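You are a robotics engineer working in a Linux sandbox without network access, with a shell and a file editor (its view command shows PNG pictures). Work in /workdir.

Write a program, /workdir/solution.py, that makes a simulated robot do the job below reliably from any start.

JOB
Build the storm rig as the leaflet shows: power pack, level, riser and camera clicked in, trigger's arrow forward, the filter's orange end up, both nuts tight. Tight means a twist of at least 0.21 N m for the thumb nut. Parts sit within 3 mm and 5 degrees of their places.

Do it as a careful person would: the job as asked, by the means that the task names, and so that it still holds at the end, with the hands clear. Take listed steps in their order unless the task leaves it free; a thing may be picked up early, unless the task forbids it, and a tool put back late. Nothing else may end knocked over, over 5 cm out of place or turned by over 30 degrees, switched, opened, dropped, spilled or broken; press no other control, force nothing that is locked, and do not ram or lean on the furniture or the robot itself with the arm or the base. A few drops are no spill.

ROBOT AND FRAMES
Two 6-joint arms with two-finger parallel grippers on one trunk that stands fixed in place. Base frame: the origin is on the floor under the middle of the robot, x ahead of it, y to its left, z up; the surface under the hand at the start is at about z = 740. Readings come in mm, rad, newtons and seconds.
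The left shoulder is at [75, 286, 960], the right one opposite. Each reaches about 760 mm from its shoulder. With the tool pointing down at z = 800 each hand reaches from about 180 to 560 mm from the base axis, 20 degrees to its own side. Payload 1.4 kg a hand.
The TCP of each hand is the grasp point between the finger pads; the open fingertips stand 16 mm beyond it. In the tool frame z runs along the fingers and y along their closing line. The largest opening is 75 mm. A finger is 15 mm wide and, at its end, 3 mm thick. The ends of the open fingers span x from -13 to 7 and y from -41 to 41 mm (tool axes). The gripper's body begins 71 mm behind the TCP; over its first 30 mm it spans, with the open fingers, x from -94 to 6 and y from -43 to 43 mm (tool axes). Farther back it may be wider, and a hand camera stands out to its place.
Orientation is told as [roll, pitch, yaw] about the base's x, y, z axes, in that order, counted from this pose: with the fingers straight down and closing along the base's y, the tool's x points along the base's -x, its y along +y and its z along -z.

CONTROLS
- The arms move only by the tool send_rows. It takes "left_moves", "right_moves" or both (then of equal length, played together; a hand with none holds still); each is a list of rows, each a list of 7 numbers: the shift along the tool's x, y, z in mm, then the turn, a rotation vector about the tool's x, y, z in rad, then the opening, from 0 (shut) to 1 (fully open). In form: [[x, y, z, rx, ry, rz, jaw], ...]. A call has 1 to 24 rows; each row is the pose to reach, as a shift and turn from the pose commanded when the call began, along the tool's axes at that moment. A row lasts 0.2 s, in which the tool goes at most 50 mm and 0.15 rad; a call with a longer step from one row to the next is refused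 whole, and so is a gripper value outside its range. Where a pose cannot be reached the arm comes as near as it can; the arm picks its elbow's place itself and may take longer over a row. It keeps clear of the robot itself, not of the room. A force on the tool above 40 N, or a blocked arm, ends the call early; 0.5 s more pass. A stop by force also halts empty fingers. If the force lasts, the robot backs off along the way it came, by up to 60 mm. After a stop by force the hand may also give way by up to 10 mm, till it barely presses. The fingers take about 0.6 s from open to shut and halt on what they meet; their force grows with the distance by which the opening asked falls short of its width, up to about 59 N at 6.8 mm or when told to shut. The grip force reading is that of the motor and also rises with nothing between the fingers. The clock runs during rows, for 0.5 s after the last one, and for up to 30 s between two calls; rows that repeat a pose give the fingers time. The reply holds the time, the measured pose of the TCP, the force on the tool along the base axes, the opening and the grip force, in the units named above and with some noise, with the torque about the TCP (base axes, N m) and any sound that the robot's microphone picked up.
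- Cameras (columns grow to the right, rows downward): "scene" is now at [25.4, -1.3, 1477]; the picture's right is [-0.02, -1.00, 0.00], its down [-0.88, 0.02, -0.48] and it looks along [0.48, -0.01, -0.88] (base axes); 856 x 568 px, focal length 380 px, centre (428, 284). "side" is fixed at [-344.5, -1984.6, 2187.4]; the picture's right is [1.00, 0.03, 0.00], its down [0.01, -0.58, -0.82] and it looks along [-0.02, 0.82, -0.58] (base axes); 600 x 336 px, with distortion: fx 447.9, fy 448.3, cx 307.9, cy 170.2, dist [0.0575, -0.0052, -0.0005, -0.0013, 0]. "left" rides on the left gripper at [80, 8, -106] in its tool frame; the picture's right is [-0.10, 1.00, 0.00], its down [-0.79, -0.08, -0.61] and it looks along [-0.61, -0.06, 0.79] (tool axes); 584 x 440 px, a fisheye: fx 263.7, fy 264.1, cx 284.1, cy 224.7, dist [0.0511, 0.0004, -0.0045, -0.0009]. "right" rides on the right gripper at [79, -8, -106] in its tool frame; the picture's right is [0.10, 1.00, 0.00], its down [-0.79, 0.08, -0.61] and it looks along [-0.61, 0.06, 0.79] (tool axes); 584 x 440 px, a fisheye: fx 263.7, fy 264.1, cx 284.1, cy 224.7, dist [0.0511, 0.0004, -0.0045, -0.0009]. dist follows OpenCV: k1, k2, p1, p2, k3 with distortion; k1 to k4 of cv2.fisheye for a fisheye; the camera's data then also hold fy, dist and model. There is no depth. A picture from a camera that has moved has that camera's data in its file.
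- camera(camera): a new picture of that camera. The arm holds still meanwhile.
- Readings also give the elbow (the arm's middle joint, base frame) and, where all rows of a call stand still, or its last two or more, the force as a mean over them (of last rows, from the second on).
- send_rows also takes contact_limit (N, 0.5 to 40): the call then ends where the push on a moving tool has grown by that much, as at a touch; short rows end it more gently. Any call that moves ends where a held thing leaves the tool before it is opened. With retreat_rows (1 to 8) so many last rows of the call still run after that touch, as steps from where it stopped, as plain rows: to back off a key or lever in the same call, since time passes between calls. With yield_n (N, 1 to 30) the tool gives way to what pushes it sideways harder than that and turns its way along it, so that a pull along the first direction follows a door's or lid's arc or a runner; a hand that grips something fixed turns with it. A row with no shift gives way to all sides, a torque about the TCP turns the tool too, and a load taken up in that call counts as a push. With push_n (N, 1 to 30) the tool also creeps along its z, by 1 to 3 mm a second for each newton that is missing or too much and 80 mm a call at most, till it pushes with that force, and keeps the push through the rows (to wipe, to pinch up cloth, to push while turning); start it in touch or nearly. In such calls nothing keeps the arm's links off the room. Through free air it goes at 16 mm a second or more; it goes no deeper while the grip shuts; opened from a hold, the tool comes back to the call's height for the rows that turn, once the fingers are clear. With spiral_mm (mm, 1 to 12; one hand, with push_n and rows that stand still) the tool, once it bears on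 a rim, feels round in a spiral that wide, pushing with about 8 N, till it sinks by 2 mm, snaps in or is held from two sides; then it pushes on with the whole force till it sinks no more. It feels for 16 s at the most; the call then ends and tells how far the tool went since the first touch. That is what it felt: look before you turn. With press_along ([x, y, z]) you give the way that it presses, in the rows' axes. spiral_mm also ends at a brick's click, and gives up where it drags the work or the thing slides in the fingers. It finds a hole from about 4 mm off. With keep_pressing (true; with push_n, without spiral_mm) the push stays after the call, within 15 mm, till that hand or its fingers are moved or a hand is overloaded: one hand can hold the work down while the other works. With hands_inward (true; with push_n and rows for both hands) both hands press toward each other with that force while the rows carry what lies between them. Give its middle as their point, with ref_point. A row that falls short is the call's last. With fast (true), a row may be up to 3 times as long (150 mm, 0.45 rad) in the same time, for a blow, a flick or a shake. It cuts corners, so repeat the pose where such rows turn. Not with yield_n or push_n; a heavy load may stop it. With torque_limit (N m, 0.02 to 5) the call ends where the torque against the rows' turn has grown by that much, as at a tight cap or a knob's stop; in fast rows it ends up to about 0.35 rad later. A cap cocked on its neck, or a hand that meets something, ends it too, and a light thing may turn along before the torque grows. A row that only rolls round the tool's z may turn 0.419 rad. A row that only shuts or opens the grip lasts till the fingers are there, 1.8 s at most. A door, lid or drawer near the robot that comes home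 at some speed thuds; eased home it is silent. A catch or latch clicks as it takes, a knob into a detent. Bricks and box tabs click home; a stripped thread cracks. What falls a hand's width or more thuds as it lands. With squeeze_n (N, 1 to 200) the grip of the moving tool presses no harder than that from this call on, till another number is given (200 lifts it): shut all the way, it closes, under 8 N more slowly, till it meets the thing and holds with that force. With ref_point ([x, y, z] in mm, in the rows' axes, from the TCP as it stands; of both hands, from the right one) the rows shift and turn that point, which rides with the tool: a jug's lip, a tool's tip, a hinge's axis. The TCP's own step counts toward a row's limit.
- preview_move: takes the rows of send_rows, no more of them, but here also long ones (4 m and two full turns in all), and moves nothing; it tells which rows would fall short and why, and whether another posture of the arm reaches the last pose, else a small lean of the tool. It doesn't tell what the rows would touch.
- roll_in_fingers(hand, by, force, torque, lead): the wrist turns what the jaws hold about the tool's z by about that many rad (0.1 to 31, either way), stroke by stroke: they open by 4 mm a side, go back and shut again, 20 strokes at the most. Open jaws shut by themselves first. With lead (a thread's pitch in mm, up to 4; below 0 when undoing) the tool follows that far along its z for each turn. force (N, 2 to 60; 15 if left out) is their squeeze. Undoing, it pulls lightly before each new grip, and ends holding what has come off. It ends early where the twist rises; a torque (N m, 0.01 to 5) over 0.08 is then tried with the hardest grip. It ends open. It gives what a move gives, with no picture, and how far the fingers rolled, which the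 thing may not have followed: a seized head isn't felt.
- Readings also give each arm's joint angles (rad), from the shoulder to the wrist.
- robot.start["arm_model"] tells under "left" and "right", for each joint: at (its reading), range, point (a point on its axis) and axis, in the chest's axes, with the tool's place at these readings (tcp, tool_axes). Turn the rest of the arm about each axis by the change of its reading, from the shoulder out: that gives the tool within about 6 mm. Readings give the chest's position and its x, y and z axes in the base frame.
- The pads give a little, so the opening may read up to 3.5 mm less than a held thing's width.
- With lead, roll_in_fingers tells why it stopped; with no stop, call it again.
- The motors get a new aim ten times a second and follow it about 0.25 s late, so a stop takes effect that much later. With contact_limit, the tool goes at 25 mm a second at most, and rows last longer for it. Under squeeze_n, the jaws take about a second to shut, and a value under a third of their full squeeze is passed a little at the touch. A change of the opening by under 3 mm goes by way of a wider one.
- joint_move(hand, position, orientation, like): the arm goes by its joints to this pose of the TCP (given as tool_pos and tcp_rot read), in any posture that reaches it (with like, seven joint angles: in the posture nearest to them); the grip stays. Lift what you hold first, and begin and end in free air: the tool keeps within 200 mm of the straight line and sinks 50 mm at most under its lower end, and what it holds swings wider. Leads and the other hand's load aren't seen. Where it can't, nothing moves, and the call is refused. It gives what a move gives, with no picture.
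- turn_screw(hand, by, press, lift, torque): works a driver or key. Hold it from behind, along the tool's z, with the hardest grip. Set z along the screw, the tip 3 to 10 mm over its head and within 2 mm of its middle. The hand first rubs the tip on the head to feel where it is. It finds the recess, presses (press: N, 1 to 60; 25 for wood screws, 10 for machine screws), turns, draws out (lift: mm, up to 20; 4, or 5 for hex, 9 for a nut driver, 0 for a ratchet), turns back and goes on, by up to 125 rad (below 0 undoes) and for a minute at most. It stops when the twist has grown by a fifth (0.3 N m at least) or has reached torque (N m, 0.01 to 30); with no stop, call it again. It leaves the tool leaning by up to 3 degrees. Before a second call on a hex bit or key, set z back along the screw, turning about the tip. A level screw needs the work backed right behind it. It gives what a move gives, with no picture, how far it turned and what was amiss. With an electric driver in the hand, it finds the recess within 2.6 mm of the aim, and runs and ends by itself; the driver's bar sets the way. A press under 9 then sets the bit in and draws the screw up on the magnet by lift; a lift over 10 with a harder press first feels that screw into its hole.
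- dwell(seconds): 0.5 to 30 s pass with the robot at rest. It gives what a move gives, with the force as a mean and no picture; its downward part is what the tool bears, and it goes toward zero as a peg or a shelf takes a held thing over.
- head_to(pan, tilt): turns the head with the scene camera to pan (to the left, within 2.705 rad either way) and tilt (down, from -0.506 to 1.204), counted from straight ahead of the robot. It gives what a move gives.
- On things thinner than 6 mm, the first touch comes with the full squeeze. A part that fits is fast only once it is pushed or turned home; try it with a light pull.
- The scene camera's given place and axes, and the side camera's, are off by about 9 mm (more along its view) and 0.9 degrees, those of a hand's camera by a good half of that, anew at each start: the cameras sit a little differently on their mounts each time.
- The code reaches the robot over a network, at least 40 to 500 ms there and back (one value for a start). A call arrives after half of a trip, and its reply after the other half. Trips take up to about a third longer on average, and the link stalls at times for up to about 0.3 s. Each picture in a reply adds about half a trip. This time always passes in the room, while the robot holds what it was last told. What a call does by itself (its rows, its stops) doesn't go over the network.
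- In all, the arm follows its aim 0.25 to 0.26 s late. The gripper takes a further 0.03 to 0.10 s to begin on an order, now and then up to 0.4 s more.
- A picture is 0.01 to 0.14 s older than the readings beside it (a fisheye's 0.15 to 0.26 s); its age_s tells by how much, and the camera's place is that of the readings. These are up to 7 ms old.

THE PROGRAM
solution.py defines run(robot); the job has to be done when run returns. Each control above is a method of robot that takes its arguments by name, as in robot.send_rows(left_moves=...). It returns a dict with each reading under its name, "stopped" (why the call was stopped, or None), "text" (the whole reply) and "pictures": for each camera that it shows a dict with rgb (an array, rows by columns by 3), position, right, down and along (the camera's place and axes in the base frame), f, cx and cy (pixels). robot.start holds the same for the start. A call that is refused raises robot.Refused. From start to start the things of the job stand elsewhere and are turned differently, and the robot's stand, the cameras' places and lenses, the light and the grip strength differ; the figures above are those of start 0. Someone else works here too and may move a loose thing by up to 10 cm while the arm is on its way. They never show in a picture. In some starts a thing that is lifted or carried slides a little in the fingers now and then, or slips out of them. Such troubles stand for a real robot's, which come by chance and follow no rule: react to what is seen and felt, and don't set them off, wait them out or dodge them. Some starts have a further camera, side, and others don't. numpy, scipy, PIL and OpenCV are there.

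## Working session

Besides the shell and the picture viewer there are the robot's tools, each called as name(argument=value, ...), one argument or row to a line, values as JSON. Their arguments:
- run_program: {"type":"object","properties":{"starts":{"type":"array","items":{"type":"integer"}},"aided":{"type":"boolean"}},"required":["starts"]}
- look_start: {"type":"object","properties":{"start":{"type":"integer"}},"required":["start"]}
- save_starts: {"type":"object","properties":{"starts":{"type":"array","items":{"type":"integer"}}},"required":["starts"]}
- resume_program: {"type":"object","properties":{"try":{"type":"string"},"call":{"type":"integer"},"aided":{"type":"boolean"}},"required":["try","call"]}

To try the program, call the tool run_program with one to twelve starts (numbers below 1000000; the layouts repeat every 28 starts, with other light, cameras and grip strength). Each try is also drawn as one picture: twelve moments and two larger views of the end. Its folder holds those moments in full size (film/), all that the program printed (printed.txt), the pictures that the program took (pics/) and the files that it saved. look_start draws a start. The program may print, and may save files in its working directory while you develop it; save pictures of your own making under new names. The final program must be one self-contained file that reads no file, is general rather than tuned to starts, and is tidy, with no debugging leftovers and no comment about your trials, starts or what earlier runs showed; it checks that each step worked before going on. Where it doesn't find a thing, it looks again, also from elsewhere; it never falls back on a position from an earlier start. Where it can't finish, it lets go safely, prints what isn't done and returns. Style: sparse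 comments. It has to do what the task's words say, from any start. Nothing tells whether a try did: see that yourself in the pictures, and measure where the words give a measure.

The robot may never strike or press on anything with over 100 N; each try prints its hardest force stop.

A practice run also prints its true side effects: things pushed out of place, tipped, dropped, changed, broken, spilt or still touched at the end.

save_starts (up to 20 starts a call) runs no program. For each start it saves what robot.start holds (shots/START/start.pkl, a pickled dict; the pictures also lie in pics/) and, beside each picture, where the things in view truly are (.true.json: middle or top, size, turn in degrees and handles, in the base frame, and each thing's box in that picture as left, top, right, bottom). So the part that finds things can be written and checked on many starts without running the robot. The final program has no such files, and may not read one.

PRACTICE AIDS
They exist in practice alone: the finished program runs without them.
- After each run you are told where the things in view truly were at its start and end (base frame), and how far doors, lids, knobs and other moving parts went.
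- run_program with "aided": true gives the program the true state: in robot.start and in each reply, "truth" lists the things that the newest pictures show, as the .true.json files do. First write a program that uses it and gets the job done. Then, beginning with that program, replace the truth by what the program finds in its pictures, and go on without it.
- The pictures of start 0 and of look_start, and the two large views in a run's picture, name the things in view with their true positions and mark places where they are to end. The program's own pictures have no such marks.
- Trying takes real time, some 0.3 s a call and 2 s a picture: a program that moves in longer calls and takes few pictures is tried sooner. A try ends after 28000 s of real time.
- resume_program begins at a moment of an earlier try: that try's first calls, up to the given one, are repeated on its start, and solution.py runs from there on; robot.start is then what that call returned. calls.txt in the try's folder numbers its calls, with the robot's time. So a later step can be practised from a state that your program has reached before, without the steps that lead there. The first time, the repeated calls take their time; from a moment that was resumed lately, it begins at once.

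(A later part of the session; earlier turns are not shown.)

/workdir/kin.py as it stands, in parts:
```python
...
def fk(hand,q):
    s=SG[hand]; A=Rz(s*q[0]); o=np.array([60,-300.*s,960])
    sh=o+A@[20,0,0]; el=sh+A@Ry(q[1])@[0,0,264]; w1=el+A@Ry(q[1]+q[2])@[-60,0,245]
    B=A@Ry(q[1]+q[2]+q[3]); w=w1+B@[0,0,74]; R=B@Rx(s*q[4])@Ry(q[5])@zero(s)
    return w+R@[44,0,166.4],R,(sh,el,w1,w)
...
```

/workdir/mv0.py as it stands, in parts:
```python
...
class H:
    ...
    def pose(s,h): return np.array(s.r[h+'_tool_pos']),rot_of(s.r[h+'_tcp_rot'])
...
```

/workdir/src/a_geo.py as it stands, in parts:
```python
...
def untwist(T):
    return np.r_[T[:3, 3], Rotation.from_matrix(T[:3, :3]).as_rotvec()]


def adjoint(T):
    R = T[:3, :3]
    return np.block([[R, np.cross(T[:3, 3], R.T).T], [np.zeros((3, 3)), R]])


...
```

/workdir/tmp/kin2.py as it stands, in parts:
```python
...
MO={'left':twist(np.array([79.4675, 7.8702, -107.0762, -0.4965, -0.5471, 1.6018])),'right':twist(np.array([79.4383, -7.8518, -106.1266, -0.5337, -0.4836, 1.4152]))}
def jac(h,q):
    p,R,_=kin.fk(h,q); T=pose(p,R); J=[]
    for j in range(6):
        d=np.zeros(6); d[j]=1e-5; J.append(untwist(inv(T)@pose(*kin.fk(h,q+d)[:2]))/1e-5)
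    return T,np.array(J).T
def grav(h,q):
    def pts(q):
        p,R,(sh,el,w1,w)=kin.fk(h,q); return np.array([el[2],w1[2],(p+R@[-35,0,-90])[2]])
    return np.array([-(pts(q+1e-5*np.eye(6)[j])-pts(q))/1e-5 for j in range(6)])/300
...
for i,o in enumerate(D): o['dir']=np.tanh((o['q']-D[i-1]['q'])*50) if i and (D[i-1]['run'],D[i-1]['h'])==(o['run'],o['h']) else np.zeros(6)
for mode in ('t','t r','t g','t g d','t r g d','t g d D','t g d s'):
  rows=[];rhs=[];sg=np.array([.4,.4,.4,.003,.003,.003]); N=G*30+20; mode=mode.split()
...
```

```bash
cd /workdir && python3 - <<'E'
s=open('tmp/kin2.py').read()
s=s[:s.index("for mode in")]+'''
D=[o for o in D if (o['run'],o['h'])!=('008_start21','left')]
for o in D: o['T'],o['J']=jac(o['h'],o['q']); o['g']=grav(o['h'],o['q'])
groups=sorted({(o['run'],o['h']) for o in D}); G=len(groups)
for mode in ('','t','w','t w','l','w l','r w','s','w s','c','w c','t r w l s'):
  rows=[];rhs=[];sg=np.array([.4,.4,.4,.003,.003,.003]); W=42; N=G*W+20; mode=mode.split()
  for o in D:
    T,J,g=o['T'],o['J'],o['g']; C=o['plate']@inv(o['M']); e=untwist(inv(T)@C@inv(MO[o['h']]))
    k=groups.index((o['run'],o['h']))*W; A=np.zeros((6,N)); A[:,k:k+6]=J; A[:,k+6:k+12]=adjoint(pose(MO[o['h']][:3,3]))
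    A[:,k+12:k+18]=adjoint(inv(T)@pose(o['plate'][:3,3]))
    for n,(j,m) in enumerate([(1,0),(1,1),(1,2),(2,1),(2,2),(3,2),(4,2),(5,2)]): A[:,G*W+n]=J[:,j]*g[j,m]
    A[:,G*W+8:G*W+14]=J*o['dir']
    if 'w' in mode: A[3:,k+24:k+27]=J[3:,3:]
    if 'l' in mode:
        pts=kin.fk(o['h'],o['q'])[2]
        for n in range(3): A[:3,k+27+n]=T[:3,:3].T@(pts[n+1]-pts[n])
    if 's' in mode: A[:,k+18:k+24]=J*(o['q']-[.5,.8,1,1,1.57,0])
    if 'c' in mode: A[:,k+30:k+36]=J*np.sin(o['q']*2); A[:,k+36:k+42]=J*np.cos(o['q']*2)
    rows.append(A/sg[:,None]); rhs.append(e/sg)
  pr=np.r_[np.tile([.03]*6+[4,4,4,.007,.007,.007]+([15]*3 if 't' in mode else [.4,.4,.1])+([.02]*3 if 'r' in mode else [1e-4,1e-4,.005])+[.02]*6+[.04]*3+[.03]*3+[.01]*12,G),[.05]*20]
  A=np.vstack(rows);b=np.hstack(rhs); x=np.linalg.solve(A.T@A+np.diag(pr**-2),A.T@b); r=((b-A@x).reshape(-1,6)*sg)
  ev=-.5*(((b-A@x)**2).sum()+((x/pr)**2).sum())-.5*np.linalg.slogdet((A*pr).T@(A*pr)+np.eye(N))[1]
  print(mode,round(ev),'rms',r.std(0)[:3],np.degrees(r.std(0)[3:]),'shared',np.degrees(x[G*W:G*W+14]))
  if mode==['w']:
    for k,g in enumerate(groups): y=x[k*W:k*W+W]; print(g,np.degrees(y[:6]),y[6:9],np.degrees(y[9:12]),np.degrees(y[24:27]))
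'''
open('tmp/kin2.py','w').write(s)
E
python3 tmp/kin2.py
```

```text
[] -2038 rms [0.85 0.76 0.91] [0.22 0.16 0.17] shared [-0.04  0.78 -0.3  -2.39  3.06  0.5  -0.19  4.7  -0.09 -0.09 -0.07 -0.06 -0.09 -0.13]
['t'] -1275 rms [0.65 0.56 0.71] [0.18 0.15 0.17] shared [-0.23 -0.49  0.92  0.19  0.77  2.17 -1.21  3.06 -0.1  -0.08 -0.06 -0.05 -0.09 -0.13]
['w'] -1385 rms [0.69 0.66 0.75] [0.17 0.13 0.17] shared [-0.44  0.71 -0.13 -0.64  1.22  2.11 -0.29  3.82 -0.09 -0.08 -0.05 -0.04 -0.09 -0.13]
('008_start0', 'left') [-0.37  0.73 -1.14  0.67 -0.18  1.39] [ 0.23 -0.89 -6.76] [ 0.56  0.13 -0.06] [-1.54  1.02  2.25]
('008_start0', 'right') [ 0.37  1.18 -1.47  0.53 -0.46  0.87] [-2.83  3.34 -4.5 ] [ 0.18 -0.04 -0.02] [-3.63  0.96  0.7 ]
('008_start1', 'left') [ 0.89  0.56 -1.02 -0.37  0.68 -1.35] [-2.31  0.15 -2.95] [ 0.24 -0.54  0.07] [-1.49  1.12 -2.36]
('008_start1', 'right') [-1.02 -0.15 -0.62  0.83 -0.87  1.47] [-3.24  8.16 -5.64] [-0.27  0.44 -0.09] [-0.04  0.7   0.56]
('008_start10', 'right') [ 1.02  1.28 -1.97  0.74  1.15 -0.57] [ 2.92 -0.1  -5.64] [-0.2  -0.93 -0.03] [-4.25 -0.31 -0.99]
('008_start20', 'left') [-0.39  0.04 -0.44 -0.34 -0.63 -0.5 ] [ 1.22  2.76 -9.08] [ 0.08 -0.41 -0.03] [-0.39  0.46 -0.19]
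('008_start20', 'right') [-0.38 -1.17  0.16 -0.25  1.71 -0.05] [ 1.86 -1.57  5.9 ] [ 0.16 -0.56  0.03] [2.56 0.96 0.31]
('008_start21', 'right') [-1.65 -2.13  1.34 -1.21 -0.91  0.28] [ 1.3   2.37 -1.33] [-0.09 -0.48 -0.04] [ 3.73  0.88 -0.11]
('008_start5', 'right') [-1.28 -1.72  0.37 -0.7  -2.22  0.16] [  8.96  -0.03 -10.8 ] [ 0.33 -0.27 -0.  ] [3.29 0.48 0.29]
['t', 'w'] -1203 rms [0.61 0.54 0.62] [0.17 0.13 0.17] shared [-0.26 -0.15  0.43 -0.56  1.73  1.47 -1.24  2.72 -0.1  -0.07 -0.05 -0.05 -0.09 -0.13]
['l'] -1532 rms [0.67 0.58 0.95] [0.18 0.16 0.17] shared [-0.6   0.31  0.57 -0.6   1.66  1.62 -0.89  3.34 -0.09 -0.07 -0.07 -0.06 -0.08 -0.13]
['w', 'l'] -1332 rms [0.65 0.6  0.7 ] [0.17 0.13 0.17] shared [ 0.41 -0.38  0.22 -1.3   1.7   1.68 -0.78  3.16 -0.09 -0.07 -0.05 -0.05 -0.08 -0.13]
['r', 'w'] -1201 rms [0.58 0.54 0.62] [0.17 0.15 0.17] shared [-0.04  0.26  0.15 -1.02  1.44  1.49 -0.56  3.91 -0.1  -0.08 -0.05 -0.06 -0.12 -0.13]
['s'] -1528 rms [0.66 0.62 0.71] [0.2  0.19 0.21] shared [ 0.15 -0.04  0.33 -0.26  1.57  1.54 -1.04  7.5  -0.1  -0.07 -0.06 -0.05 -0.08 -0.1 ]
['w', 's'] -1314 rms [0.63 0.57 0.61] [0.18 0.15 0.17] shared [-0.06 -0.13  0.16 -0.17  0.95  2.26 -0.86  7.25 -0.1  -0.07 -0.04 -0.05 -0.09 -0.1 ]
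['c'] -1488 rms [0.6  0.58 0.67] [0.2  0.19 0.21] shared [-0.17  0.11  0.2  -0.87  1.87  1.5  -1.46  6.57 -0.1  -0.07 -0.05 -0.05 -0.08 -0.11]
['w', 'c'] -1304 rms [0.58 0.54 0.59] [0.18 0.15 0.17] shared [-0.1  -0.19  0.25 -0.11  0.84  2.39 -1.29  6.26 -0.1  -0.07 -0.04 -0.05 -0.09 -0.11]
['t', 'r', 'w', 'l', 's'] -1179 rms [0.52 0.45 0.49] [0.16 0.13 0.15] shared [ 0.14 -0.08  0.03 -1.45  2.3   1.01 -0.82  3.7  -0.1  -0.07 -0.04 -0.04 -0.11 -0.13]
```

```bash
cd /workdir && ls -la && wc -l src/*.py dev.py kin.py mv0.py && ls runs
```

```text
total 64
drwxr-xr-x  8 agent agent 4096 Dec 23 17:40 .
drwxr-xr-x 22 root  root  4096 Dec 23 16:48 ..
-rw-r--r--  1 agent agent 5514 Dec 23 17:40 dev.py
-rw-r--r--  1 agent agent 1546 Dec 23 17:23 kin.py
-rw-r--r--  1 agent agent 2799 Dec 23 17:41 mv0.py
drwxr-xr-x  2 agent agent 4096 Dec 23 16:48 pics
drwxr-xr-x 18 agent agent 4096 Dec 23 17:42 runs
drwxr-xr-x 30 agent agent 4096 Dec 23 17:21 shots
-rw-r--r--  1 agent agent 6379 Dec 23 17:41 solution.py
drwxr-xr-x  2 agent agent 4096 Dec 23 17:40 src
drwxr-xr-x  3 agent agent 4096 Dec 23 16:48 start0
drwxr-xr-x  2 agent agent 4096 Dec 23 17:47 tmp
-rw-r--r--  1 agent agent 1497 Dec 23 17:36 vis.py
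   94 src/a_geo.py
  158 src/b_shape.py
  161 src/d_view.py
   95 dev.py
   27 kin.py
   45 mv0.py
  580 total
003_start6
004_start0
005_start0
006_start0
006_start12
006_start14
007_start0
007_start12
007_start14
007_start3
008_start0
008_start1
008_start10
008_start20
008_start21
008_start5
```

```bash
cd /workdir && cat src/a_geo.py src/b_shape.py src/d_view.py
```

```text
"""Builds the storm rig with two arms, guided by the head camera and the hand cameras.

Lengths are in mm, angles in rad, poses are 4x4 matrices.
"""
import itertools

import cv2
import numpy as np
from scipy.spatial.transform import Rotation

TABLE = 740.0
EX, EY, EZ = np.eye(3)


# ---------------------------------------------------------------- geometry

def unit(v):
    return v / (np.linalg.norm(v, axis=-1, keepdims=True) + 1e-12)


def turn(rotvec):
    return cv2.Rodrigues(np.asarray(rotvec, float))[0]


def rx(a):
    return turn(EX * a)


def ry(a):
    return turn(EY * a)


def rz(a):
    return turn(EZ * a)


def pose(p=(0, 0, 0), R=None):
    T = np.eye(4)
    T[:3, 3] = p
    if R is not None:
        T[:3, :3] = R
    return T


def inv(T):
    return pose(-T[:3, :3].T @ T[:3, 3], T[:3, :3].T)


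def apply(T, X):
    return np.asarray(X, float) @ T[:3, :3].T + T[:3, 3]


def twist(v):
    return pose(v[:3], turn(v[3:6]))


def untwist(T):
    return np.r_[T[:3, 3], Rotation.from_matrix(T[:3, :3]).as_rotvec()]


def adjoint(T):
    R = T[:3, :3]
    return np.block([[R, np.cross(T[:3, 3], R.T).T], [np.zeros((3, 3)), R]])


def shifted(T, d):
    return pose(T[:3, 3] + d, T[:3, :3])


def yaw_of(T):
    return np.arctan2(T[1, 0] - T[0, 1], T[0, 0] + T[1, 1])


def lean_of(T):
    return np.arccos(np.clip(T[2, 2], -1, 1))


def wrap(a, period=2 * np.pi):
    return (a + period / 2) % period - period / 2


def standing(x, y, yaw, z=TABLE):
    return pose((x, y, z), rz(yaw))


def gap(A, B):
    v = untwist(inv(A) @ B)
    return np.linalg.norm(v[:3]), np.linalg.norm(v[3:])


def between(A, B, s):
    return A @ twist(untwist(inv(A) @ B) * s)


# ---------------------------------------------------------------- shapes

FACES = ((0, 3, 2, 1), (4, 5, 6, 7), (0, 1, 5, 4), (1, 2, 6, 5), (2, 3, 7, 6), (3, 0, 4, 7))


def prism(colour, low, high, fillet=0.0):
    return dict(colour=colour, corners=np.array([*low, *high], float), fillet=fillet)


def box(colour, x, y, z, fillet=0.0, top=None):
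    """A span is (from, to), or one number for a width about zero. `top` tapers the box."""
    def ring(x, y, z):
        (x0, x1), (y0, y1) = [s if isinstance(s, tuple) else (-s / 2, s / 2) for s in (x, y)]
        return [(x0, y0, z), (x1, y0, z), (x1, y1, z), (x0, y1, z)]
    return prism(colour, ring(x, y, z[0]), ring(*(top or (x, y)), z[1]), fillet)


def rod(colour, diameter, at, span, axis=2, fillet=0.0, bore=0.0):
    centre = np.insert(np.array(at, float), axis, 0)
    return dict(colour=colour, radius=diameter / 2, centre=centre, span=span, axis=axis, fillet=fillet, bore=bore / 2)


def frame(colour, at, inside, outside, z):
    (x, y), (a, b), (c, d) = at, np.divide(inside, 2), np.divide(outside, 2)
    return [box(colour, (x - c, x - a), (y - d, y + d), z), box(colour, (x + a, x + c), (y - d, y + d), z),
            box(colour, (x - a, x + a), (y - d, y - b), z), box(colour, (x - a, x + a), (y + b, y + d), z)]


def prism_planes(corners):
    quads = corners[np.array(FACES)]
    normals = unit(np.cross(quads[:, 2] - quads[:, 0], quads[:, 3] - quads[:, 1]))
    return normals, (normals * quads.mean(1)).sum(1)


def prism_edges(solid, step):
    corners, r = solid['corners'], solid['fillet']
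    normals, _ = prism_planes(corners)
    for f, g in itertools.combinations(range(6), 2):
        shared = sorted(set(FACES[f]) & set(FACES[g]))
        if len(shared) < 2:
            continue
        a, b = corners[shared]
        length = np.linalg.norm(b - a)
        if length > 2 * r + 2.5:
            s = np.arange(r + 1, length - r - 1, step)
            s += (length - r - 1 - s[-1]) / 2
            along, n1, n2 = (b - a) / length, normals[f], normals[g]
            P = a + s[:, None] * along - r * (n1 + n2) / (1 + n1 @ n2)
            yield P, along, n1, n2, r


def rod_edges(solid, step):
    k, r, (lo, hi) = solid['axis'], solid['fillet'], solid['span']
    axis, u, v = np.roll(np.eye(3), -k, 0)
    for radius, out, r in ((solid['radius'], 1, r), (solid['bore'], -1, 0)):
        if radius:
            a = np.linspace(0, 2 * np.pi, max(12, int(6.3 * radius / step)), endpoint=False)[:, None]
            radial = np.cos(a) * u + np.sin(a) * v
            for end, s in ((lo, -1), (hi, 1)):
                P = solid['centre'] + (radius - r) * radial + (end - s * r) * axis
                yield P, np.cross(axis, radial), out * radial, s * axis, r
    s = np.arange(lo + 1 + r, hi - 1 - r, step)
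    for side in (axis, -axis):
        yield solid['centre'] + s[:, None] * axis, side, np.zeros(3), np.zeros(3), solid['radius']


class Shape:
    """A union of coloured prisms and rods, with sample points along its edges."""

    def __init__(self, solids, step=2.0):
        prisms = [s for s in solids if 'corners' in s]
        self.rods = [s for s in solids if 'radius' in s]
        self.solids = prisms + self.rods
        planes = [prism_planes(s['corners']) for s in prisms]
        self.normals = np.array([p[0] for p in planes]).reshape(-1, 6, 3)
        self.offsets = np.array([p[1] for p in planes]).reshape(-1, 6)
        self.colours = np.array([s['colour'] for s in self.solids], float)
        rows, bounds = [], []
        for i, s in enumerate(self.solids):
            for P, *rest in (prism_edges if 'corners' in s else rod_edges)(s, step):
                rows.append(np.hstack([P] + [np.broadcast_to(c, P.shape) for c in rest[:3]]
                                      + [np.tile([rest[3], i], (len(P), 1))]))
            if 'corners' in s:
                bounds.append((s['corners'].min(0), s['corners'].max(0)))
            else:
                lo, hi = s['centre'] - s['radius'], s['centre'] + s['radius']
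                lo[s['axis']], hi[s['axis']] = s['span']
                bounds.append((lo, hi))
        self.edges = np.vstack(rows)
        self.bounds = np.array(bounds)
        self.lo, self.hi = self.bounds[:, 0].min(0), self.bounds[:, 1].max(0)
        self.middle, self.reach = (self.lo + self.hi) / 2, np.linalg.norm(self.hi - self.lo) / 2

    def cast(self, eye, dirs, shrink=0.0):
        """Distance, solid and surface normal where each ray from `eye` first hits."""
        best, which, normal = np.full(len(dirs), np.inf), np.zeros(len(dirs), int), np.zeros((len(dirs), 3))
        near = np.linalg.norm(np.cross(self.middle - eye, dirs), axis=1) < self.reach
        if not near.any():
            return best, which, normal
        D = dirs[near]
        rows = np.arange(len(D))
        hits, normals = [], []
        if len(self.normals):
            rate = np.einsum('nk,spk->nsp', D, self.normals)
            t = (self.offsets - shrink - self.normals @ eye) / np.where(np.abs(rate) < 1e-9, 1e-9, rate)
            enter = np.where(rate <= -1e-9, t, -np.inf)
            first, last = enter.max(2), np.where(rate > -1e-9, t, np.inf).min(2)
            first = np.where((first < last) & (first > 0), first, np.inf)
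            s = first.argmin(1)
            hits.append((first[rows, s], s))
            normals.append(self.normals[s, enter[rows, s].argmax(1)])
        for i, s in enumerate(self.rods, len(self.normals)):
            t, n = self.cast_rod(s, eye, D, shrink)
            hits.append((t, np.full(len(D), i)))
            normals.append(n)
        hits = np.array(hits)
        k = hits[:, 0].argmin(0)
        best[near], which[near], normal[near] = hits[k, 0, rows], hits[k, 1, rows], np.array(normals)[k, rows]
        return best, which, normal

    @staticmethod
    def cast_rod(s, eye, D, shrink):
        k = s['axis']
        flat = 1 - np.eye(3)[k]
        o, d = (eye - s['centre']) * flat, D * flat
        a, b = (d * d).sum(1) + 1e-12, d @ o

        def wall(radius):
            disc = b * b - a * (o @ o - radius ** 2)
            root = np.sqrt(np.maximum(disc, 0))
            return (-b - root) / a, (-b + root) / a
        rate = np.where(np.abs(D[:, k]) < 1e-9, 1e-9, D[:, k])
        caps = (np.array([s['span'][0] + shrink, s['span'][1] - shrink])[:, None] - eye[k]) / rate
        t0, t1 = wall(s['radius'] - shrink)
        first, last = np.maximum(t0, caps.min(0)), np.minimum(t1, caps.max(0))
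        side = np.where(t0 > caps.min(0), 1.0, 0.0)
        if s['bore']:
            h0, h1 = wall(s['bore'] + shrink)
            inside = (first > h0) & (first < h1)
            first, side = np.where(inside, h1, first), np.where(inside, -1.0, side)
        normal = np.where(side[:, None] != 0, side[:, None] * unit(o + first[:, None] * d),
                          -np.sign(rate)[:, None] * np.eye(3)[k])
        return np.where((first < last) & (first > 0), first, np.inf), normal

    def outline(self, eye):
        """Edge points that face `eye`: place, tangent, and whether each lies on a contour."""
        E = self.edges
        P, T, n1, n2, r = E[:, :3], E[:, 3:6], E[:, 6:9], E[:, 9:12], E[:, 12]
        view = unit(eye - P)
        f1, f2 = (n1 * view).sum(1), (n2 * view).sum(1)
        across = unit(np.cross(T, view))
        across *= np.where(((n1 + n2) * across).sum(1) < 0, -1, 1)[:, None]
        contour = f1 * f2 <= 0
        keep = contour | ((f1 > 0) & (r < 1.2))
        P = P + r[:, None] * np.where(contour[:, None], across, unit(n1 + n2))
        return P, T, contour, keep


# ---------------------------------------------------------------- pictures

class View:
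    """One picture, with its colours scaled so that the table is a neutral 1."""

    def __init__(self, picture, T=None):
        self.f = np.array([picture['f'], picture.get('fy', picture['f'])])
        self.c = np.array([picture['cx'], picture['cy']])
        self.fisheye = np.array(picture['dist']) if picture.get('model') == 'fisheye' else None
        axes = np.array([picture[k] for k in ('right', 'down', 'along')]).T
        self.told = pose(picture['position'], Rotation.from_matrix(axes).as_matrix())
        self.T = self.told if T is None else T
        self.raw = np.asarray(picture['rgb'], np.float32)
        self.size = np.array(self.raw.shape[1::-1])
        self.blocked = np.zeros(self.raw.shape[:2], np.uint8)
        self.white = np.full(3, 150.0)
        self.rgb = self.raw / 150

    def balance(self, spots):
        """Takes the table's colour from pixels that mostly show it."""
        c = self.sample(spots, self.raw) + 1
        if len(c) > 30:
            logs = np.log(c)
            feature = np.c_[logs.mean(1) * 0.3, logs[:, 0] - logs[:, 1], logs[:, 2] - logs[:, 1]]
            crowd = (np.linalg.norm(feature[:, None] - feature, axis=2) < 0.05).sum(1) * c.min(1) ** 2
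            like = np.linalg.norm(feature - feature[crowd.argmax()], axis=1) < 0.06
            self.white = np.median(c[like], 0)
        self.rgb = (self.raw / self.white).astype(np.float32)

    def project(self, X):
        if self.fisheye is None:
            return self.c + self.f * X[..., :2] / np.maximum(X[..., 2:], 1)
        r = np.hypot(X[..., 0], X[..., 1]) + 1e-9
        t = np.minimum(np.arctan2(r, X[..., 2]), 1.5)
        return self.c + self.f * X[..., :2] * (t * np.polyval([*self.fisheye[::-1], 1], t * t) / r)[..., None]

    def rays(self, uv):
        m = (np.asarray(uv, float) - self.c) / self.f
        if self.fisheye is None:
            return unit(np.concatenate([m, np.ones_like(m[..., :1])], -1))
        r = t = np.linalg.norm(m, axis=-1, keepdims=True) + 1e-9
        for _ in range(5):
            t = r / np.polyval([*self.fisheye[::-1], 1], t * t)
        return np.concatenate([m / r * np.sin(t), np.cos(t)], -1)

    def pixel(self, X):
        return self.project(apply(inv(self.T), X))

    def ground(self, uv, z=TABLE):
        d = self.rays(uv) @ self.T[:3, :3].T
        return self.T[:3, 3] + d * ((z - self.T[2, 3]) / np.minimum(d[..., 2:], -1e-3))

    def sample(self, uv, image=None):
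        image = self.rgb if image is None else image
        flat = np.asarray(uv, np.float32).reshape(-1, 2)
        if not len(flat):
            return np.zeros(np.shape(uv)[:-1] + image.shape[2:])
        grid = np.resize(flat, (-(-len(flat) // 512), 512, 2))
        out = cv2.remap(image, grid, None, cv2.INTER_LINEAR, borderMode=cv2.BORDER_REPLICATE)
        return out.reshape(-1, *image.shape[2:])[:len(flat)].reshape(np.shape(uv)[:-1] + image.shape[2:])

    def shows(self, uv, margin=3):
        inside = ((uv > margin) & (uv < self.size - 1 - margin)).all(-1)
        if self.fisheye is not None:
            inside &= np.linalg.norm(uv - self.c, axis=-1) < 296 - margin
        return inside & (self.sample(uv, self.blocked) == 0)


def first_hits(scene, dirs, shrink=0.0):
    """Casts rays from the camera into a list of (shape, pose in the camera's frame)."""
    best, owner = np.full(len(dirs), np.inf), np.full(len(dirs), -1)
    colour, normal = np.ones((len(dirs), 3)), np.zeros((len(dirs), 3))
    for i, (shape, M) in enumerate(scene):
        t, which, n = shape.cast(inv(M)[:3, 3], dirs @ M[:3, :3], shrink)
        m = t < best
        best[m], owner[m], colour[m], normal[m] = t[m], i, shape.colours[which[m]], n[m] @ M[:3, :3].T
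    return best, owner, colour, normal


def visible_edges(view, shape, M, others=(), most=500):
    """The edge points of `shape` that the picture should show, with the colours to either side."""
    P, T, contour, keep = shape.outline(inv(M)[:3, 3])
    X = apply(M, P)
    uv = view.project(X)
    along = view.project(X + T @ M[:3, :3].T) - uv
    index = np.flatnonzero(keep & view.shows(uv) & (X[:, 2] > 5) & (np.linalg.norm(along, axis=1) > 0.12))
    scene = [(shape, M), *others]
    index = index[first_hits(scene, unit(X[index]), 0.3)[0] > np.linalg.norm(X[index], axis=1) - 0.5]
    index = index[np.unique(np.linspace(0, len(index) - 1, min(most, len(index))).astype(int))]
    uv, normal = uv[index], unit(along[index]) @ [[0, 1], [-1, 0]]
    (t0, o0, c0, n0), (t1, o1, c1, n1) = (first_hits(scene, view.rays(uv + s * normal)) for s in (-1.2, 1.2))
    change = c1 - c0
    strong = np.linalg.norm(change, axis=1) > 0.2
    crease = ((n0 * n1).sum(1) < 0.8) & (o0 == o1) | (o0 != o1)
    with np.errstate(invalid='ignore'):
        crease |= np.abs(t0 - t1) > 8
    real = (strong | crease) & ((o0 == 0) | (o1 == 0))
    edges = dict(index=index, P=P[index], uv=uv, normal=normal, change=change, strong=strong,
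                 rim=(o0 == 0) != (o1 == 0), inner=np.where((o0 == 0)[:, None], c0, c1),
                 inward=np.where(o0 == 0, -1.0, 1.0))
    return {k: v[real] for k, v in edges.items()}


def edge_response(edges, step):
    """How well the colour steps (..., edge, 3) match the edges' expected ones, from 0 to 1."""
    size = np.linalg.norm(edges['change'], axis=1)
    signed = (step * unit(edges['change'])).sum(-1) / (0.1 + 0.3 * size)
    plain = np.linalg.norm(step, axis=-1) / 0.25
    return np.where(edges['strong'], np.maximum(signed, 0), plain)


def edge_offsets(view, edges, reach):
    """Distance along each normal to the best matching step in the picture, and its quality."""
    s = np.arange(-reach - 1.5, reach + 1.6, 0.5)
    line = edges['uv'] + s[:, None, None] * edges['normal']
    side = edges['normal'] @ [[0, 1], [-1, 0]]
    profile = sum(view.sample(line + k * side) for k in (-1, 0, 1)) / 3
    response = edge_response(edges, profile[4:] - profile[:-4])
    a, b, c = response[:-2], response[1:-1], response[2:]
    s = s[3:-3]
    merit = np.where((b >= a) & (b > c), np.minimum(b, 1.2) + 0.1 * b, 0) * np.exp(-(s[:, None] / reach) ** 2)
    k, n = merit.argmax(0), np.arange(len(side))
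    a, b, c = a[k, n], b[k, n], c[k, n]
    offset = s[k] + 0.25 * (a - c) / np.minimum(a - 2 * b + c, -1e-6)
    return offset, np.where(merit[k, n] > 0, np.clip((b - 0.2) / 0.6, 0, 1), 0)


def edge_jacobian(view, edges, M):
    X = apply(M, edges['P'])
    uv = view.project(X)
    grad = np.stack([((view.project(X + 0.1 * e) - uv) * edges['normal']).sum(1) for e in np.eye(3)], 1) * 10
    grad = grad @ M[:3, :3]
    return np.hstack([grad, np.cross(edges['P'], grad)]), ((uv - edges['uv']) * edges['normal']).sum(1)


def refine(view, shape, M, spread, others=(), reaches=(6, 4, 2.5, 2), prior=None):
    """Fits the shape's pose in the camera's frame to the picture's edges.

    `spread` is the covariance of `prior` (default M) in the shape's own axes.
    Returns the pose, the share of the edges that were found, and what the edges tell (6x6).
    """
    prior = M if prior is None else prior
    stiff = np.linalg.inv(spread)
    share, info = 0.0, np.zeros((6, 6))
    for reach in reaches:
        edges = visible_edges(view, shape, M, others)
        if len(edges['uv']) < 10:
            return M, 0.0, np.zeros((6, 6))
        offset, quality = edge_offsets(view, edges, reach)
        trust = np.where(edges['strong'], 1.0, 0.25)
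        scale = min(1.0, 60 / trust.sum()) / 0.4 ** 2
        for width in np.linspace(reach, max(0.3 * reach, 0.6), 4):
            J, moved = edge_jacobian(view, edges, M)
            miss = offset - moved
            w = quality * trust * scale / (1 + (miss / width) ** 2) ** 2
            info = J.T @ (J * w[:, None])
            M = M @ twist(np.linalg.solve(info + stiff, J.T @ (w * miss) + stiff @ untwist(inv(M) @ prior)))
        share = (trust * (quality > 0.3) * (np.abs(miss) < 1.2)).sum() / trust.sum()
    return M, share, info
```

```bash
cd /workdir && cat dev.py kin.py mv0.py tmp/plate.py
```

```text
import sys,glob,pickle,json
from PIL import Image
def src(*names):
    return ''.join(open(f).read() for f in sorted(glob.glob('/workdir/src/*.py')) if not names or f.split('/')[-1][0] in names)
exec(compile(src(),'src','exec'))
np.set_printoptions(precision=2,suppress=True,linewidth=200)
def logs(pat):
    out=[]
    for f in sorted(glob.glob(f'/workdir/runs/{pat}/log.pkl')):
        for tag,c,r in pickle.load(open(f,'rb')): out.append((f.split('/')[-2],tag,c,r))
    return out
def sheet(ims,cols,name='/workdir/tmp/m.png'):
    ims=list(ims)
    while len(ims)%cols: ims.append(np.zeros_like(ims[0]))
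    Image.fromarray(np.vstack([np.hstack(ims[i:i+cols]) for i in range(0,len(ims),cols)])).save(name)
def zoom(view,c,span,n=500,draw=(),gamma=.7,label=None):
    """virtual camera on point c (camera frame); draw = list of uv arrays"""
    a=unit(c); D=np.linalg.norm(c); u=unit(-EX+a[0]*a) if view.fisheye is not None else unit(EX-a[0]*a); v=np.cross(a,u); s=(np.arange(n)-n/2)*span/n
    uv=view.project(c+s[None,:,None]*u+s[:,None,None]*v).astype(np.float32)
    im=cv2.remap(view.raw,uv,None,cv2.INTER_CUBIC); im=(255*np.clip(im/255,0,1)**gamma).astype(np.uint8)
    for k,pts in enumerate(draw):
        if not len(pts): continue
        d=view.rays(pts); d=d*(D/(d@a))[:,None]; xy=np.c_[d@u,d@v]*n/span+n/2
        for x,y in xy:
            if 0<=x<n and 0<=y<n: cv2.circle(im,(int(x*16),int(y*16)),14,[(255,0,255),(0,255,255),(0,255,0),(255,0,0)][k%4],-1,cv2.LINE_AA,4)
    if label is not None: cv2.putText(im,str(label),(3,16),0,.55,(255,0,0),2)
    return im
def true_pose(t):
    return standing(*t['centre'][:2],np.radians(t['yaw']),t['centre'][2]-t['size'][2]/2 if t['foot_top_z'][0]!=740 else 740)
def devview(p):
    v=View(p); g=np.stack(np.meshgrid(np.arange(60,v.size[0]-60,20),np.arange(10,200 if v.fisheye is not None else 400,12)),-1).reshape(-1,2); v.balance(g); return v
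_mask={}
def open_mask(h):
    if h not in _mask:
        a=np.array([pickle.load(open(f'/workdir/shots/{s}/start.pkl','rb'))['pictures'][h]['rgb'].max(2)<85 for s in range(28)]).mean(0)
        m=(a>.55).astype(np.uint8); m[:190]=0
        _mask[h]=cv2.dilate(m,np.ones((21,21),np.uint8))
    return _mask[h]
def search2(view,shape,M,span=30,yaws=(0,)):
    best=(-1,M)
    for y in yaws:
        M1=M@pose(R=rz(y)); e=visible_edges(view,shape,M1,most=150)
        if len(e['uv'])<10: continue
        g=np.stack(np.meshgrid(*[np.arange(-span,span+1,1.5)]*2),-1).reshape(-1,1,2)
        st=view.sample(e['uv']+g+1.8*e['normal'])-view.sample(e['uv']+g-1.8*e['normal'])
        w=np.where(e['strong'],1,.25)
        sc=(np.minimum(edge_response(e,st),1)*w).sum(1)/w.sum(); k=sc.argmax()
        if sc[k]>best[0]:
            c=apply(M1,shape.middle); a=unit(c); b=view.rays(view.project(c)+g[k,0])
            best=(sc[k],pose(R=turn(np.cross(a,b)))@M1)
    return best[1]
def bundle(fn,par,obs,fixed=(),iters=6,sig=3.,spread=np.diag([8,8,8,.06,.06,.06])**2,reach0=4):
    """obs: list of [view,M]; refines par in place"""
    keys=[k for k in par if k not in fixed]; p0=dict(par); pri=[o[1] for o in obs]
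    for k in keys: par[k]+=.0137
    for it in range(iters):
        sh=Shape(fn(**par)); alt=[Shape(fn(**{**par,k:par[k]+1e-4})) for k in keys]
        H=np.eye(len(keys))/sig**2; g=np.array([p0[k]-par[k] for k in keys])/sig**2; shares=[]
        reach=reach0 if it<iters/2 else 2
        for o,pr in zip(obs,pri):
            v=o[0]; o[1],s,_=refine(v,sh,o[1],spread,reaches=(reach,2.5),prior=pr); M=o[1]; shares.append(s)
            e=visible_edges(v,sh,M,most=900)
            if len(e['uv'])<10 or s<.3: continue
            off,q=edge_offsets(v,e,reach); J,_=edge_jacobian(v,e,M); eye=inv(M)[:3,3]
            K=np.stack([((v.project(apply(M,a.outline(eye)[0][e['index']]))-e['uv'])*e['normal']).sum(1)/1e-4 if len(a.edges)==len(sh.edges) else 0*off for a in alt],1)
            K[np.abs(K)>50]=0
            w=q*np.where(e['strong'],1,.4)/(1+(off/(reach*.5))**2)**2/1.0
            A=J.T@(J*w[:,None])+np.linalg.inv(spread); B=J.T@(K*w[:,None]); Ai=np.linalg.inv(A)
            H+=K.T@(K*w[:,None])-B.T@Ai@B; g+=K.T@(w*off)-B.T@Ai@(J.T@(w*off))
        d=np.linalg.solve(H,g)
        for k,x in zip(keys,d): par[k]+=float(np.clip(x*1.3,-1.5,1.5))
    sd=np.sqrt(np.diag(np.linalg.inv(H)))
    print(', '.join(f'{k}={par[k]:.1f}'+(f'?{s:.1f}' if s>.3 else '') for k,s in zip(keys,sd))); print('shares',np.array(shares))
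    return Shape(fn(**par))
def observations(pat,name,sh,tag=None,span=30,yaws=(0,),pick=min):
    obs=[]
    for run,tg,c,r in logs(pat):
        if tg!=(tag or name): continue
        v=devview(r['pictures'][c]); v.blocked=open_mask(c)
        ts=[t for t in r['truth'] if t['name']==name]
        if not ts: continue
        ts=[t for t in ts if v.shows(v.pixel(np.array(t['centre'])),15)]
        if not ts: continue
        t=min(ts,key=lambda t:np.linalg.norm(np.array(t['centre'])-v.T[:3,3]))
        M=search2(v,sh,inv(v.T)@true_pose(t),span,yaws)
        M,s,_=refine(v,sh,M,np.diag([8,8,8,.06,.06,.06])**2,reaches=(8,6,4,3))
        obs.append([v,M,(run,c,r,t)])
    return obs
def show(obs,sh,span,n,cols,idx=None,name='/workdir/tmp/m.png',at=None):
    ims=[]
    for i in idx or range(len(obs)):
        v,M=obs[i][:2]; e=visible_edges(v,sh,M,most=1500)
        ims.append(zoom(v,apply(M,sh.middle if at is None else at),span,n,[e['uv'][e['strong']],e['uv'][~e['strong']]],label=i))
    sheet(ims,cols,name)
YELLOW,BLACK,STEEL=(1.15,.9,.25),(.2,.2,.2),(.95,.95,.95)
import numpy as np
from scipy.spatial.transform import Rotation as Rot
R0=np.diag([-1.,1,-1])
def Rx(a): c,s=np.cos(a),np.sin(a); return np.array([[1,0,0],[0,c,-s],[0,s,c]])
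def Ry(a): c,s=np.cos(a),np.sin(a); return np.array([[c,0,s],[0,1,0],[-s,0,c]])
def Rz(a): c,s=np.cos(a),np.sin(a); return np.array([[c,-s,0],[s,c,0],[0,0,1]])
def rot_of(rpy): return Rot.from_euler('xyz',rpy).as_matrix()@R0
def rpy_of(R): return Rot.from_matrix(R@R0).as_euler('xyz')
LIM=np.array([[-2.583,3.019],[-1.536,2.059],[.035,3.054],[-1.536,1.536],[.035,3.107],[-2.059,2.059]])
SG={'left':-1,'right':1}
def zero(s): return np.array([[1.,0,0],[0,0,s],[0,-s,0]])
def fk(hand,q):
    s=SG[hand]; A=Rz(s*q[0]); o=np.array([60,-300.*s,960])
    sh=o+A@[20,0,0]; el=sh+A@Ry(q[1])@[0,0,264]; w1=el+A@Ry(q[1]+q[2])@[-60,0,245]
    B=A@Ry(q[1]+q[2]+q[3]); w=w1+B@[0,0,74]; R=B@Rx(s*q[4])@Ry(q[5])@zero(s)
    return w+R@[44,0,166.4],R,(sh,el,w1,w)
def ik(hand,p,R):
    s=SG[hand]; w=p-R@[44,0,166.4]-[60,-300.*s,960]
    a=np.arctan2(w[1],w[0]); M=Rz(-a)@R@zero(s).T
    q5=np.arccos(np.clip(M[1,1],-1,1))
    phi=np.arctan2(s*M[0,1],s*M[2,1])%(2*np.pi); q6=np.arctan2(s*M[1,0],-s*M[1,2])
    r=np.hypot(w[0],w[1])-20-74*np.sin(phi); z=w[2]-74*np.cos(phi)
    L2=np.hypot(60,245); off=np.arctan2(60,245); c=(r*r+z*z-264**2-L2**2)/(2*264*L2)
    if abs(c)>1: return None,-(abs(c)-1)-.01
    e=np.arccos(c); q2=np.arctan2(r,z)-np.arctan2(L2*np.sin(e),264+L2*c); q3=e+off
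    q=np.array([s*a,q2,q3,phi-q2-q3,q5,q6])
    return q,min((q-LIM[:,0]).min(),(LIM[:,1]-q).min(),e)
import pickle,time
class H:
    def __init__(s,robot): s.robot=robot; s.r=robot.start; s.jaw={'left':1,'right':1}; s.log=[]; s.cmd={}
    def pose(s,h): return np.array(s.r[h+'_tool_pos']),rot_of(s.r[h+'_tcp_rot'])
    def q(s,h): return np.delete(s.r[h+'_joint angles'],2)
    def rows(s,h,poses,**kw):
        for i in range(0,len(poses),24):
            p,R=s.cmd.get(h) or s.pose(h); part=poses[i:i+24]
            rows=[[*(R.T@(a-p)).tolist(),*Rot.from_matrix(R.T@B).as_rotvec().tolist(),s.jaw[h]] for a,B in part]
            s.r=s.robot.send_rows(**{h+'_moves':rows},**kw)
            s.cmd[h]=part[-1]
            if s.r['stopped'] or np.linalg.norm(s.pose(h)[0]-part[-1][0])>8: print('off',h,s.r['stopped'],s.pose(h)[0]-part[-1][0],len(part),{k:v for k,v in s.r.items() if 'short' in k or 'joint ang' in k}); s.cmd[h]=None; return
    def line(s,h,way,step=40,**kw):
        p,R=s.cmd.get(h) or s.pose(h); out=[]
        for a,B in way:
            rv=Rot.from_matrix(R.T@B).as_rotvec(); n=int(max(np.linalg.norm(a-p)/step,np.linalg.norm(rv)/.13))+1
            out+=[(p+(a-p)*k/n,R@Rot.from_rotvec(rv*k/n).as_matrix()) for k in range(1,n+1)]; p,R=a,B
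        s.rows(h,out,**kw)
    def shot(s,c,tag=''):
        r=s.robot.camera(camera=c); s.log.append((tag,c,{**s.r,**r})); return r['pictures'][c]
    def save(s): pickle.dump(s.log,open('log.pkl','wb'))
def boxes(truth):
    return [(np.array(t['centre']),Rz(np.radians(t['yaw'])),np.array(t['size'])/2) for t in truth if t['name']!='leaflet']
SPH=np.array([[-3,38,8,10],[-3,-38,8,10],[-10,40,-25,18],[-10,-40,-25,18],[-20,40,-60,28],[-20,-40,-60,28],[-65,25,-85,32],[-65,-25,-85,32],[-44,0,-125,36],[80,0,-106,24],[40,0,-106,18]],float)
def clear(h,p,R,B):
    q,m=ik(h,p,R)
    if m<.08: return -1
    J=fk(h,q)[2]; C=[p+SPH[:,:3]@R.T]; r=[SPH[:,3]]
    for a,b in ((J[1],J[2]),(J[2],J[3])): C.append(np.linspace(a,b,6)); r.append(np.full(6,42.))
    C=np.vstack(C); r=np.hstack(r); d=(C[:,2]-740-r).min()
    for c,A,hs in B: d=min(d,(np.linalg.norm(np.maximum(np.abs((C-c)@A)-hs,0),axis=1)-r).min())
    return d
def jpath(h,q0,q1):
    for n in range(2,200):
        P=[fk(h,q0+(q1-q0)*k/n)[:2] for k in range(n+1)]
        if all(np.linalg.norm(a[0]-b[0])<46 and Rot.from_matrix(a[1].T@b[1]).magnitude()<.14 for a,b in zip(P,P[1:])): return P[1:]
def selfok(h,p,R):
    c=p+R@[80,0,-106]
    return np.hypot(c[0]-60,c[1]+300*SG[h])>150 and np.hypot(p[0]-60,p[1]+300*SG[h])>190
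def go(s,h,p,R,B,rng,m=14):
    q0=ik(h,*(s.cmd.get(h) or s.pose(h)))[0]; q1=ik(h,p,R)[0]
    for k in range(30):
        qs=[q0,q1] if k==0 else [q0,(q0+q1)/2+rng.normal(size=6)*.15+[0,-.3,-.1,0,0,0],q1]
        P=[x for a,b in zip(qs,qs[1:]) for x in jpath(h,a,b)]
        if all(clear(h,*x,B)>m and selfok(h,*x) for x in P): s.rows(h,P); return True
exec(open('dev.py').read())
def fn(t,sx,sy,so,sh,px,py,pd,ph,ky,ka,kb,kc,kd,kh,ry_,ra,rb,rc,rd,rh,lx,ly,li,lo,lh):
    S=[box(YELLOW,250,170,(0,t))]
    for s in (-1,1):
        S+=frame(BLACK,(s*sx,sy),(17,17),(so,so),(t,sh))+[rod(STEEL,pd,(s*px,py),(t,ph),fillet=1.3)]
    return S+frame(BLACK,(0,ky),(ka,kb),(kc,kd),(t,kh))+frame(BLACK,(0,ry_),(ra,rb),(rc,rd),(t,rh))+[rod(BLACK,lo,(lx,ly),(t,lh),bore=li)]
par=dict(t=5,sx=98,sy=-20,so=24,sh=41,px=92,py=52,pd=9,ph=30,ky=59,ka=72,kb=40,kc=77,kd=45,kh=18,ry_=-7.5,ra=37,rb=49,rc=43,rd=55,rh=20,lx=90,ly=-64,li=19,lo=26,lh=11)
import time;t0=time.time()
obs=observations('007*','ground plate',Shape(fn(**par)));print(time.time()-t0,len(obs))
sh=bundle(fn,par,obs)
show(obs,sh,280,700,2,[1,7])
```

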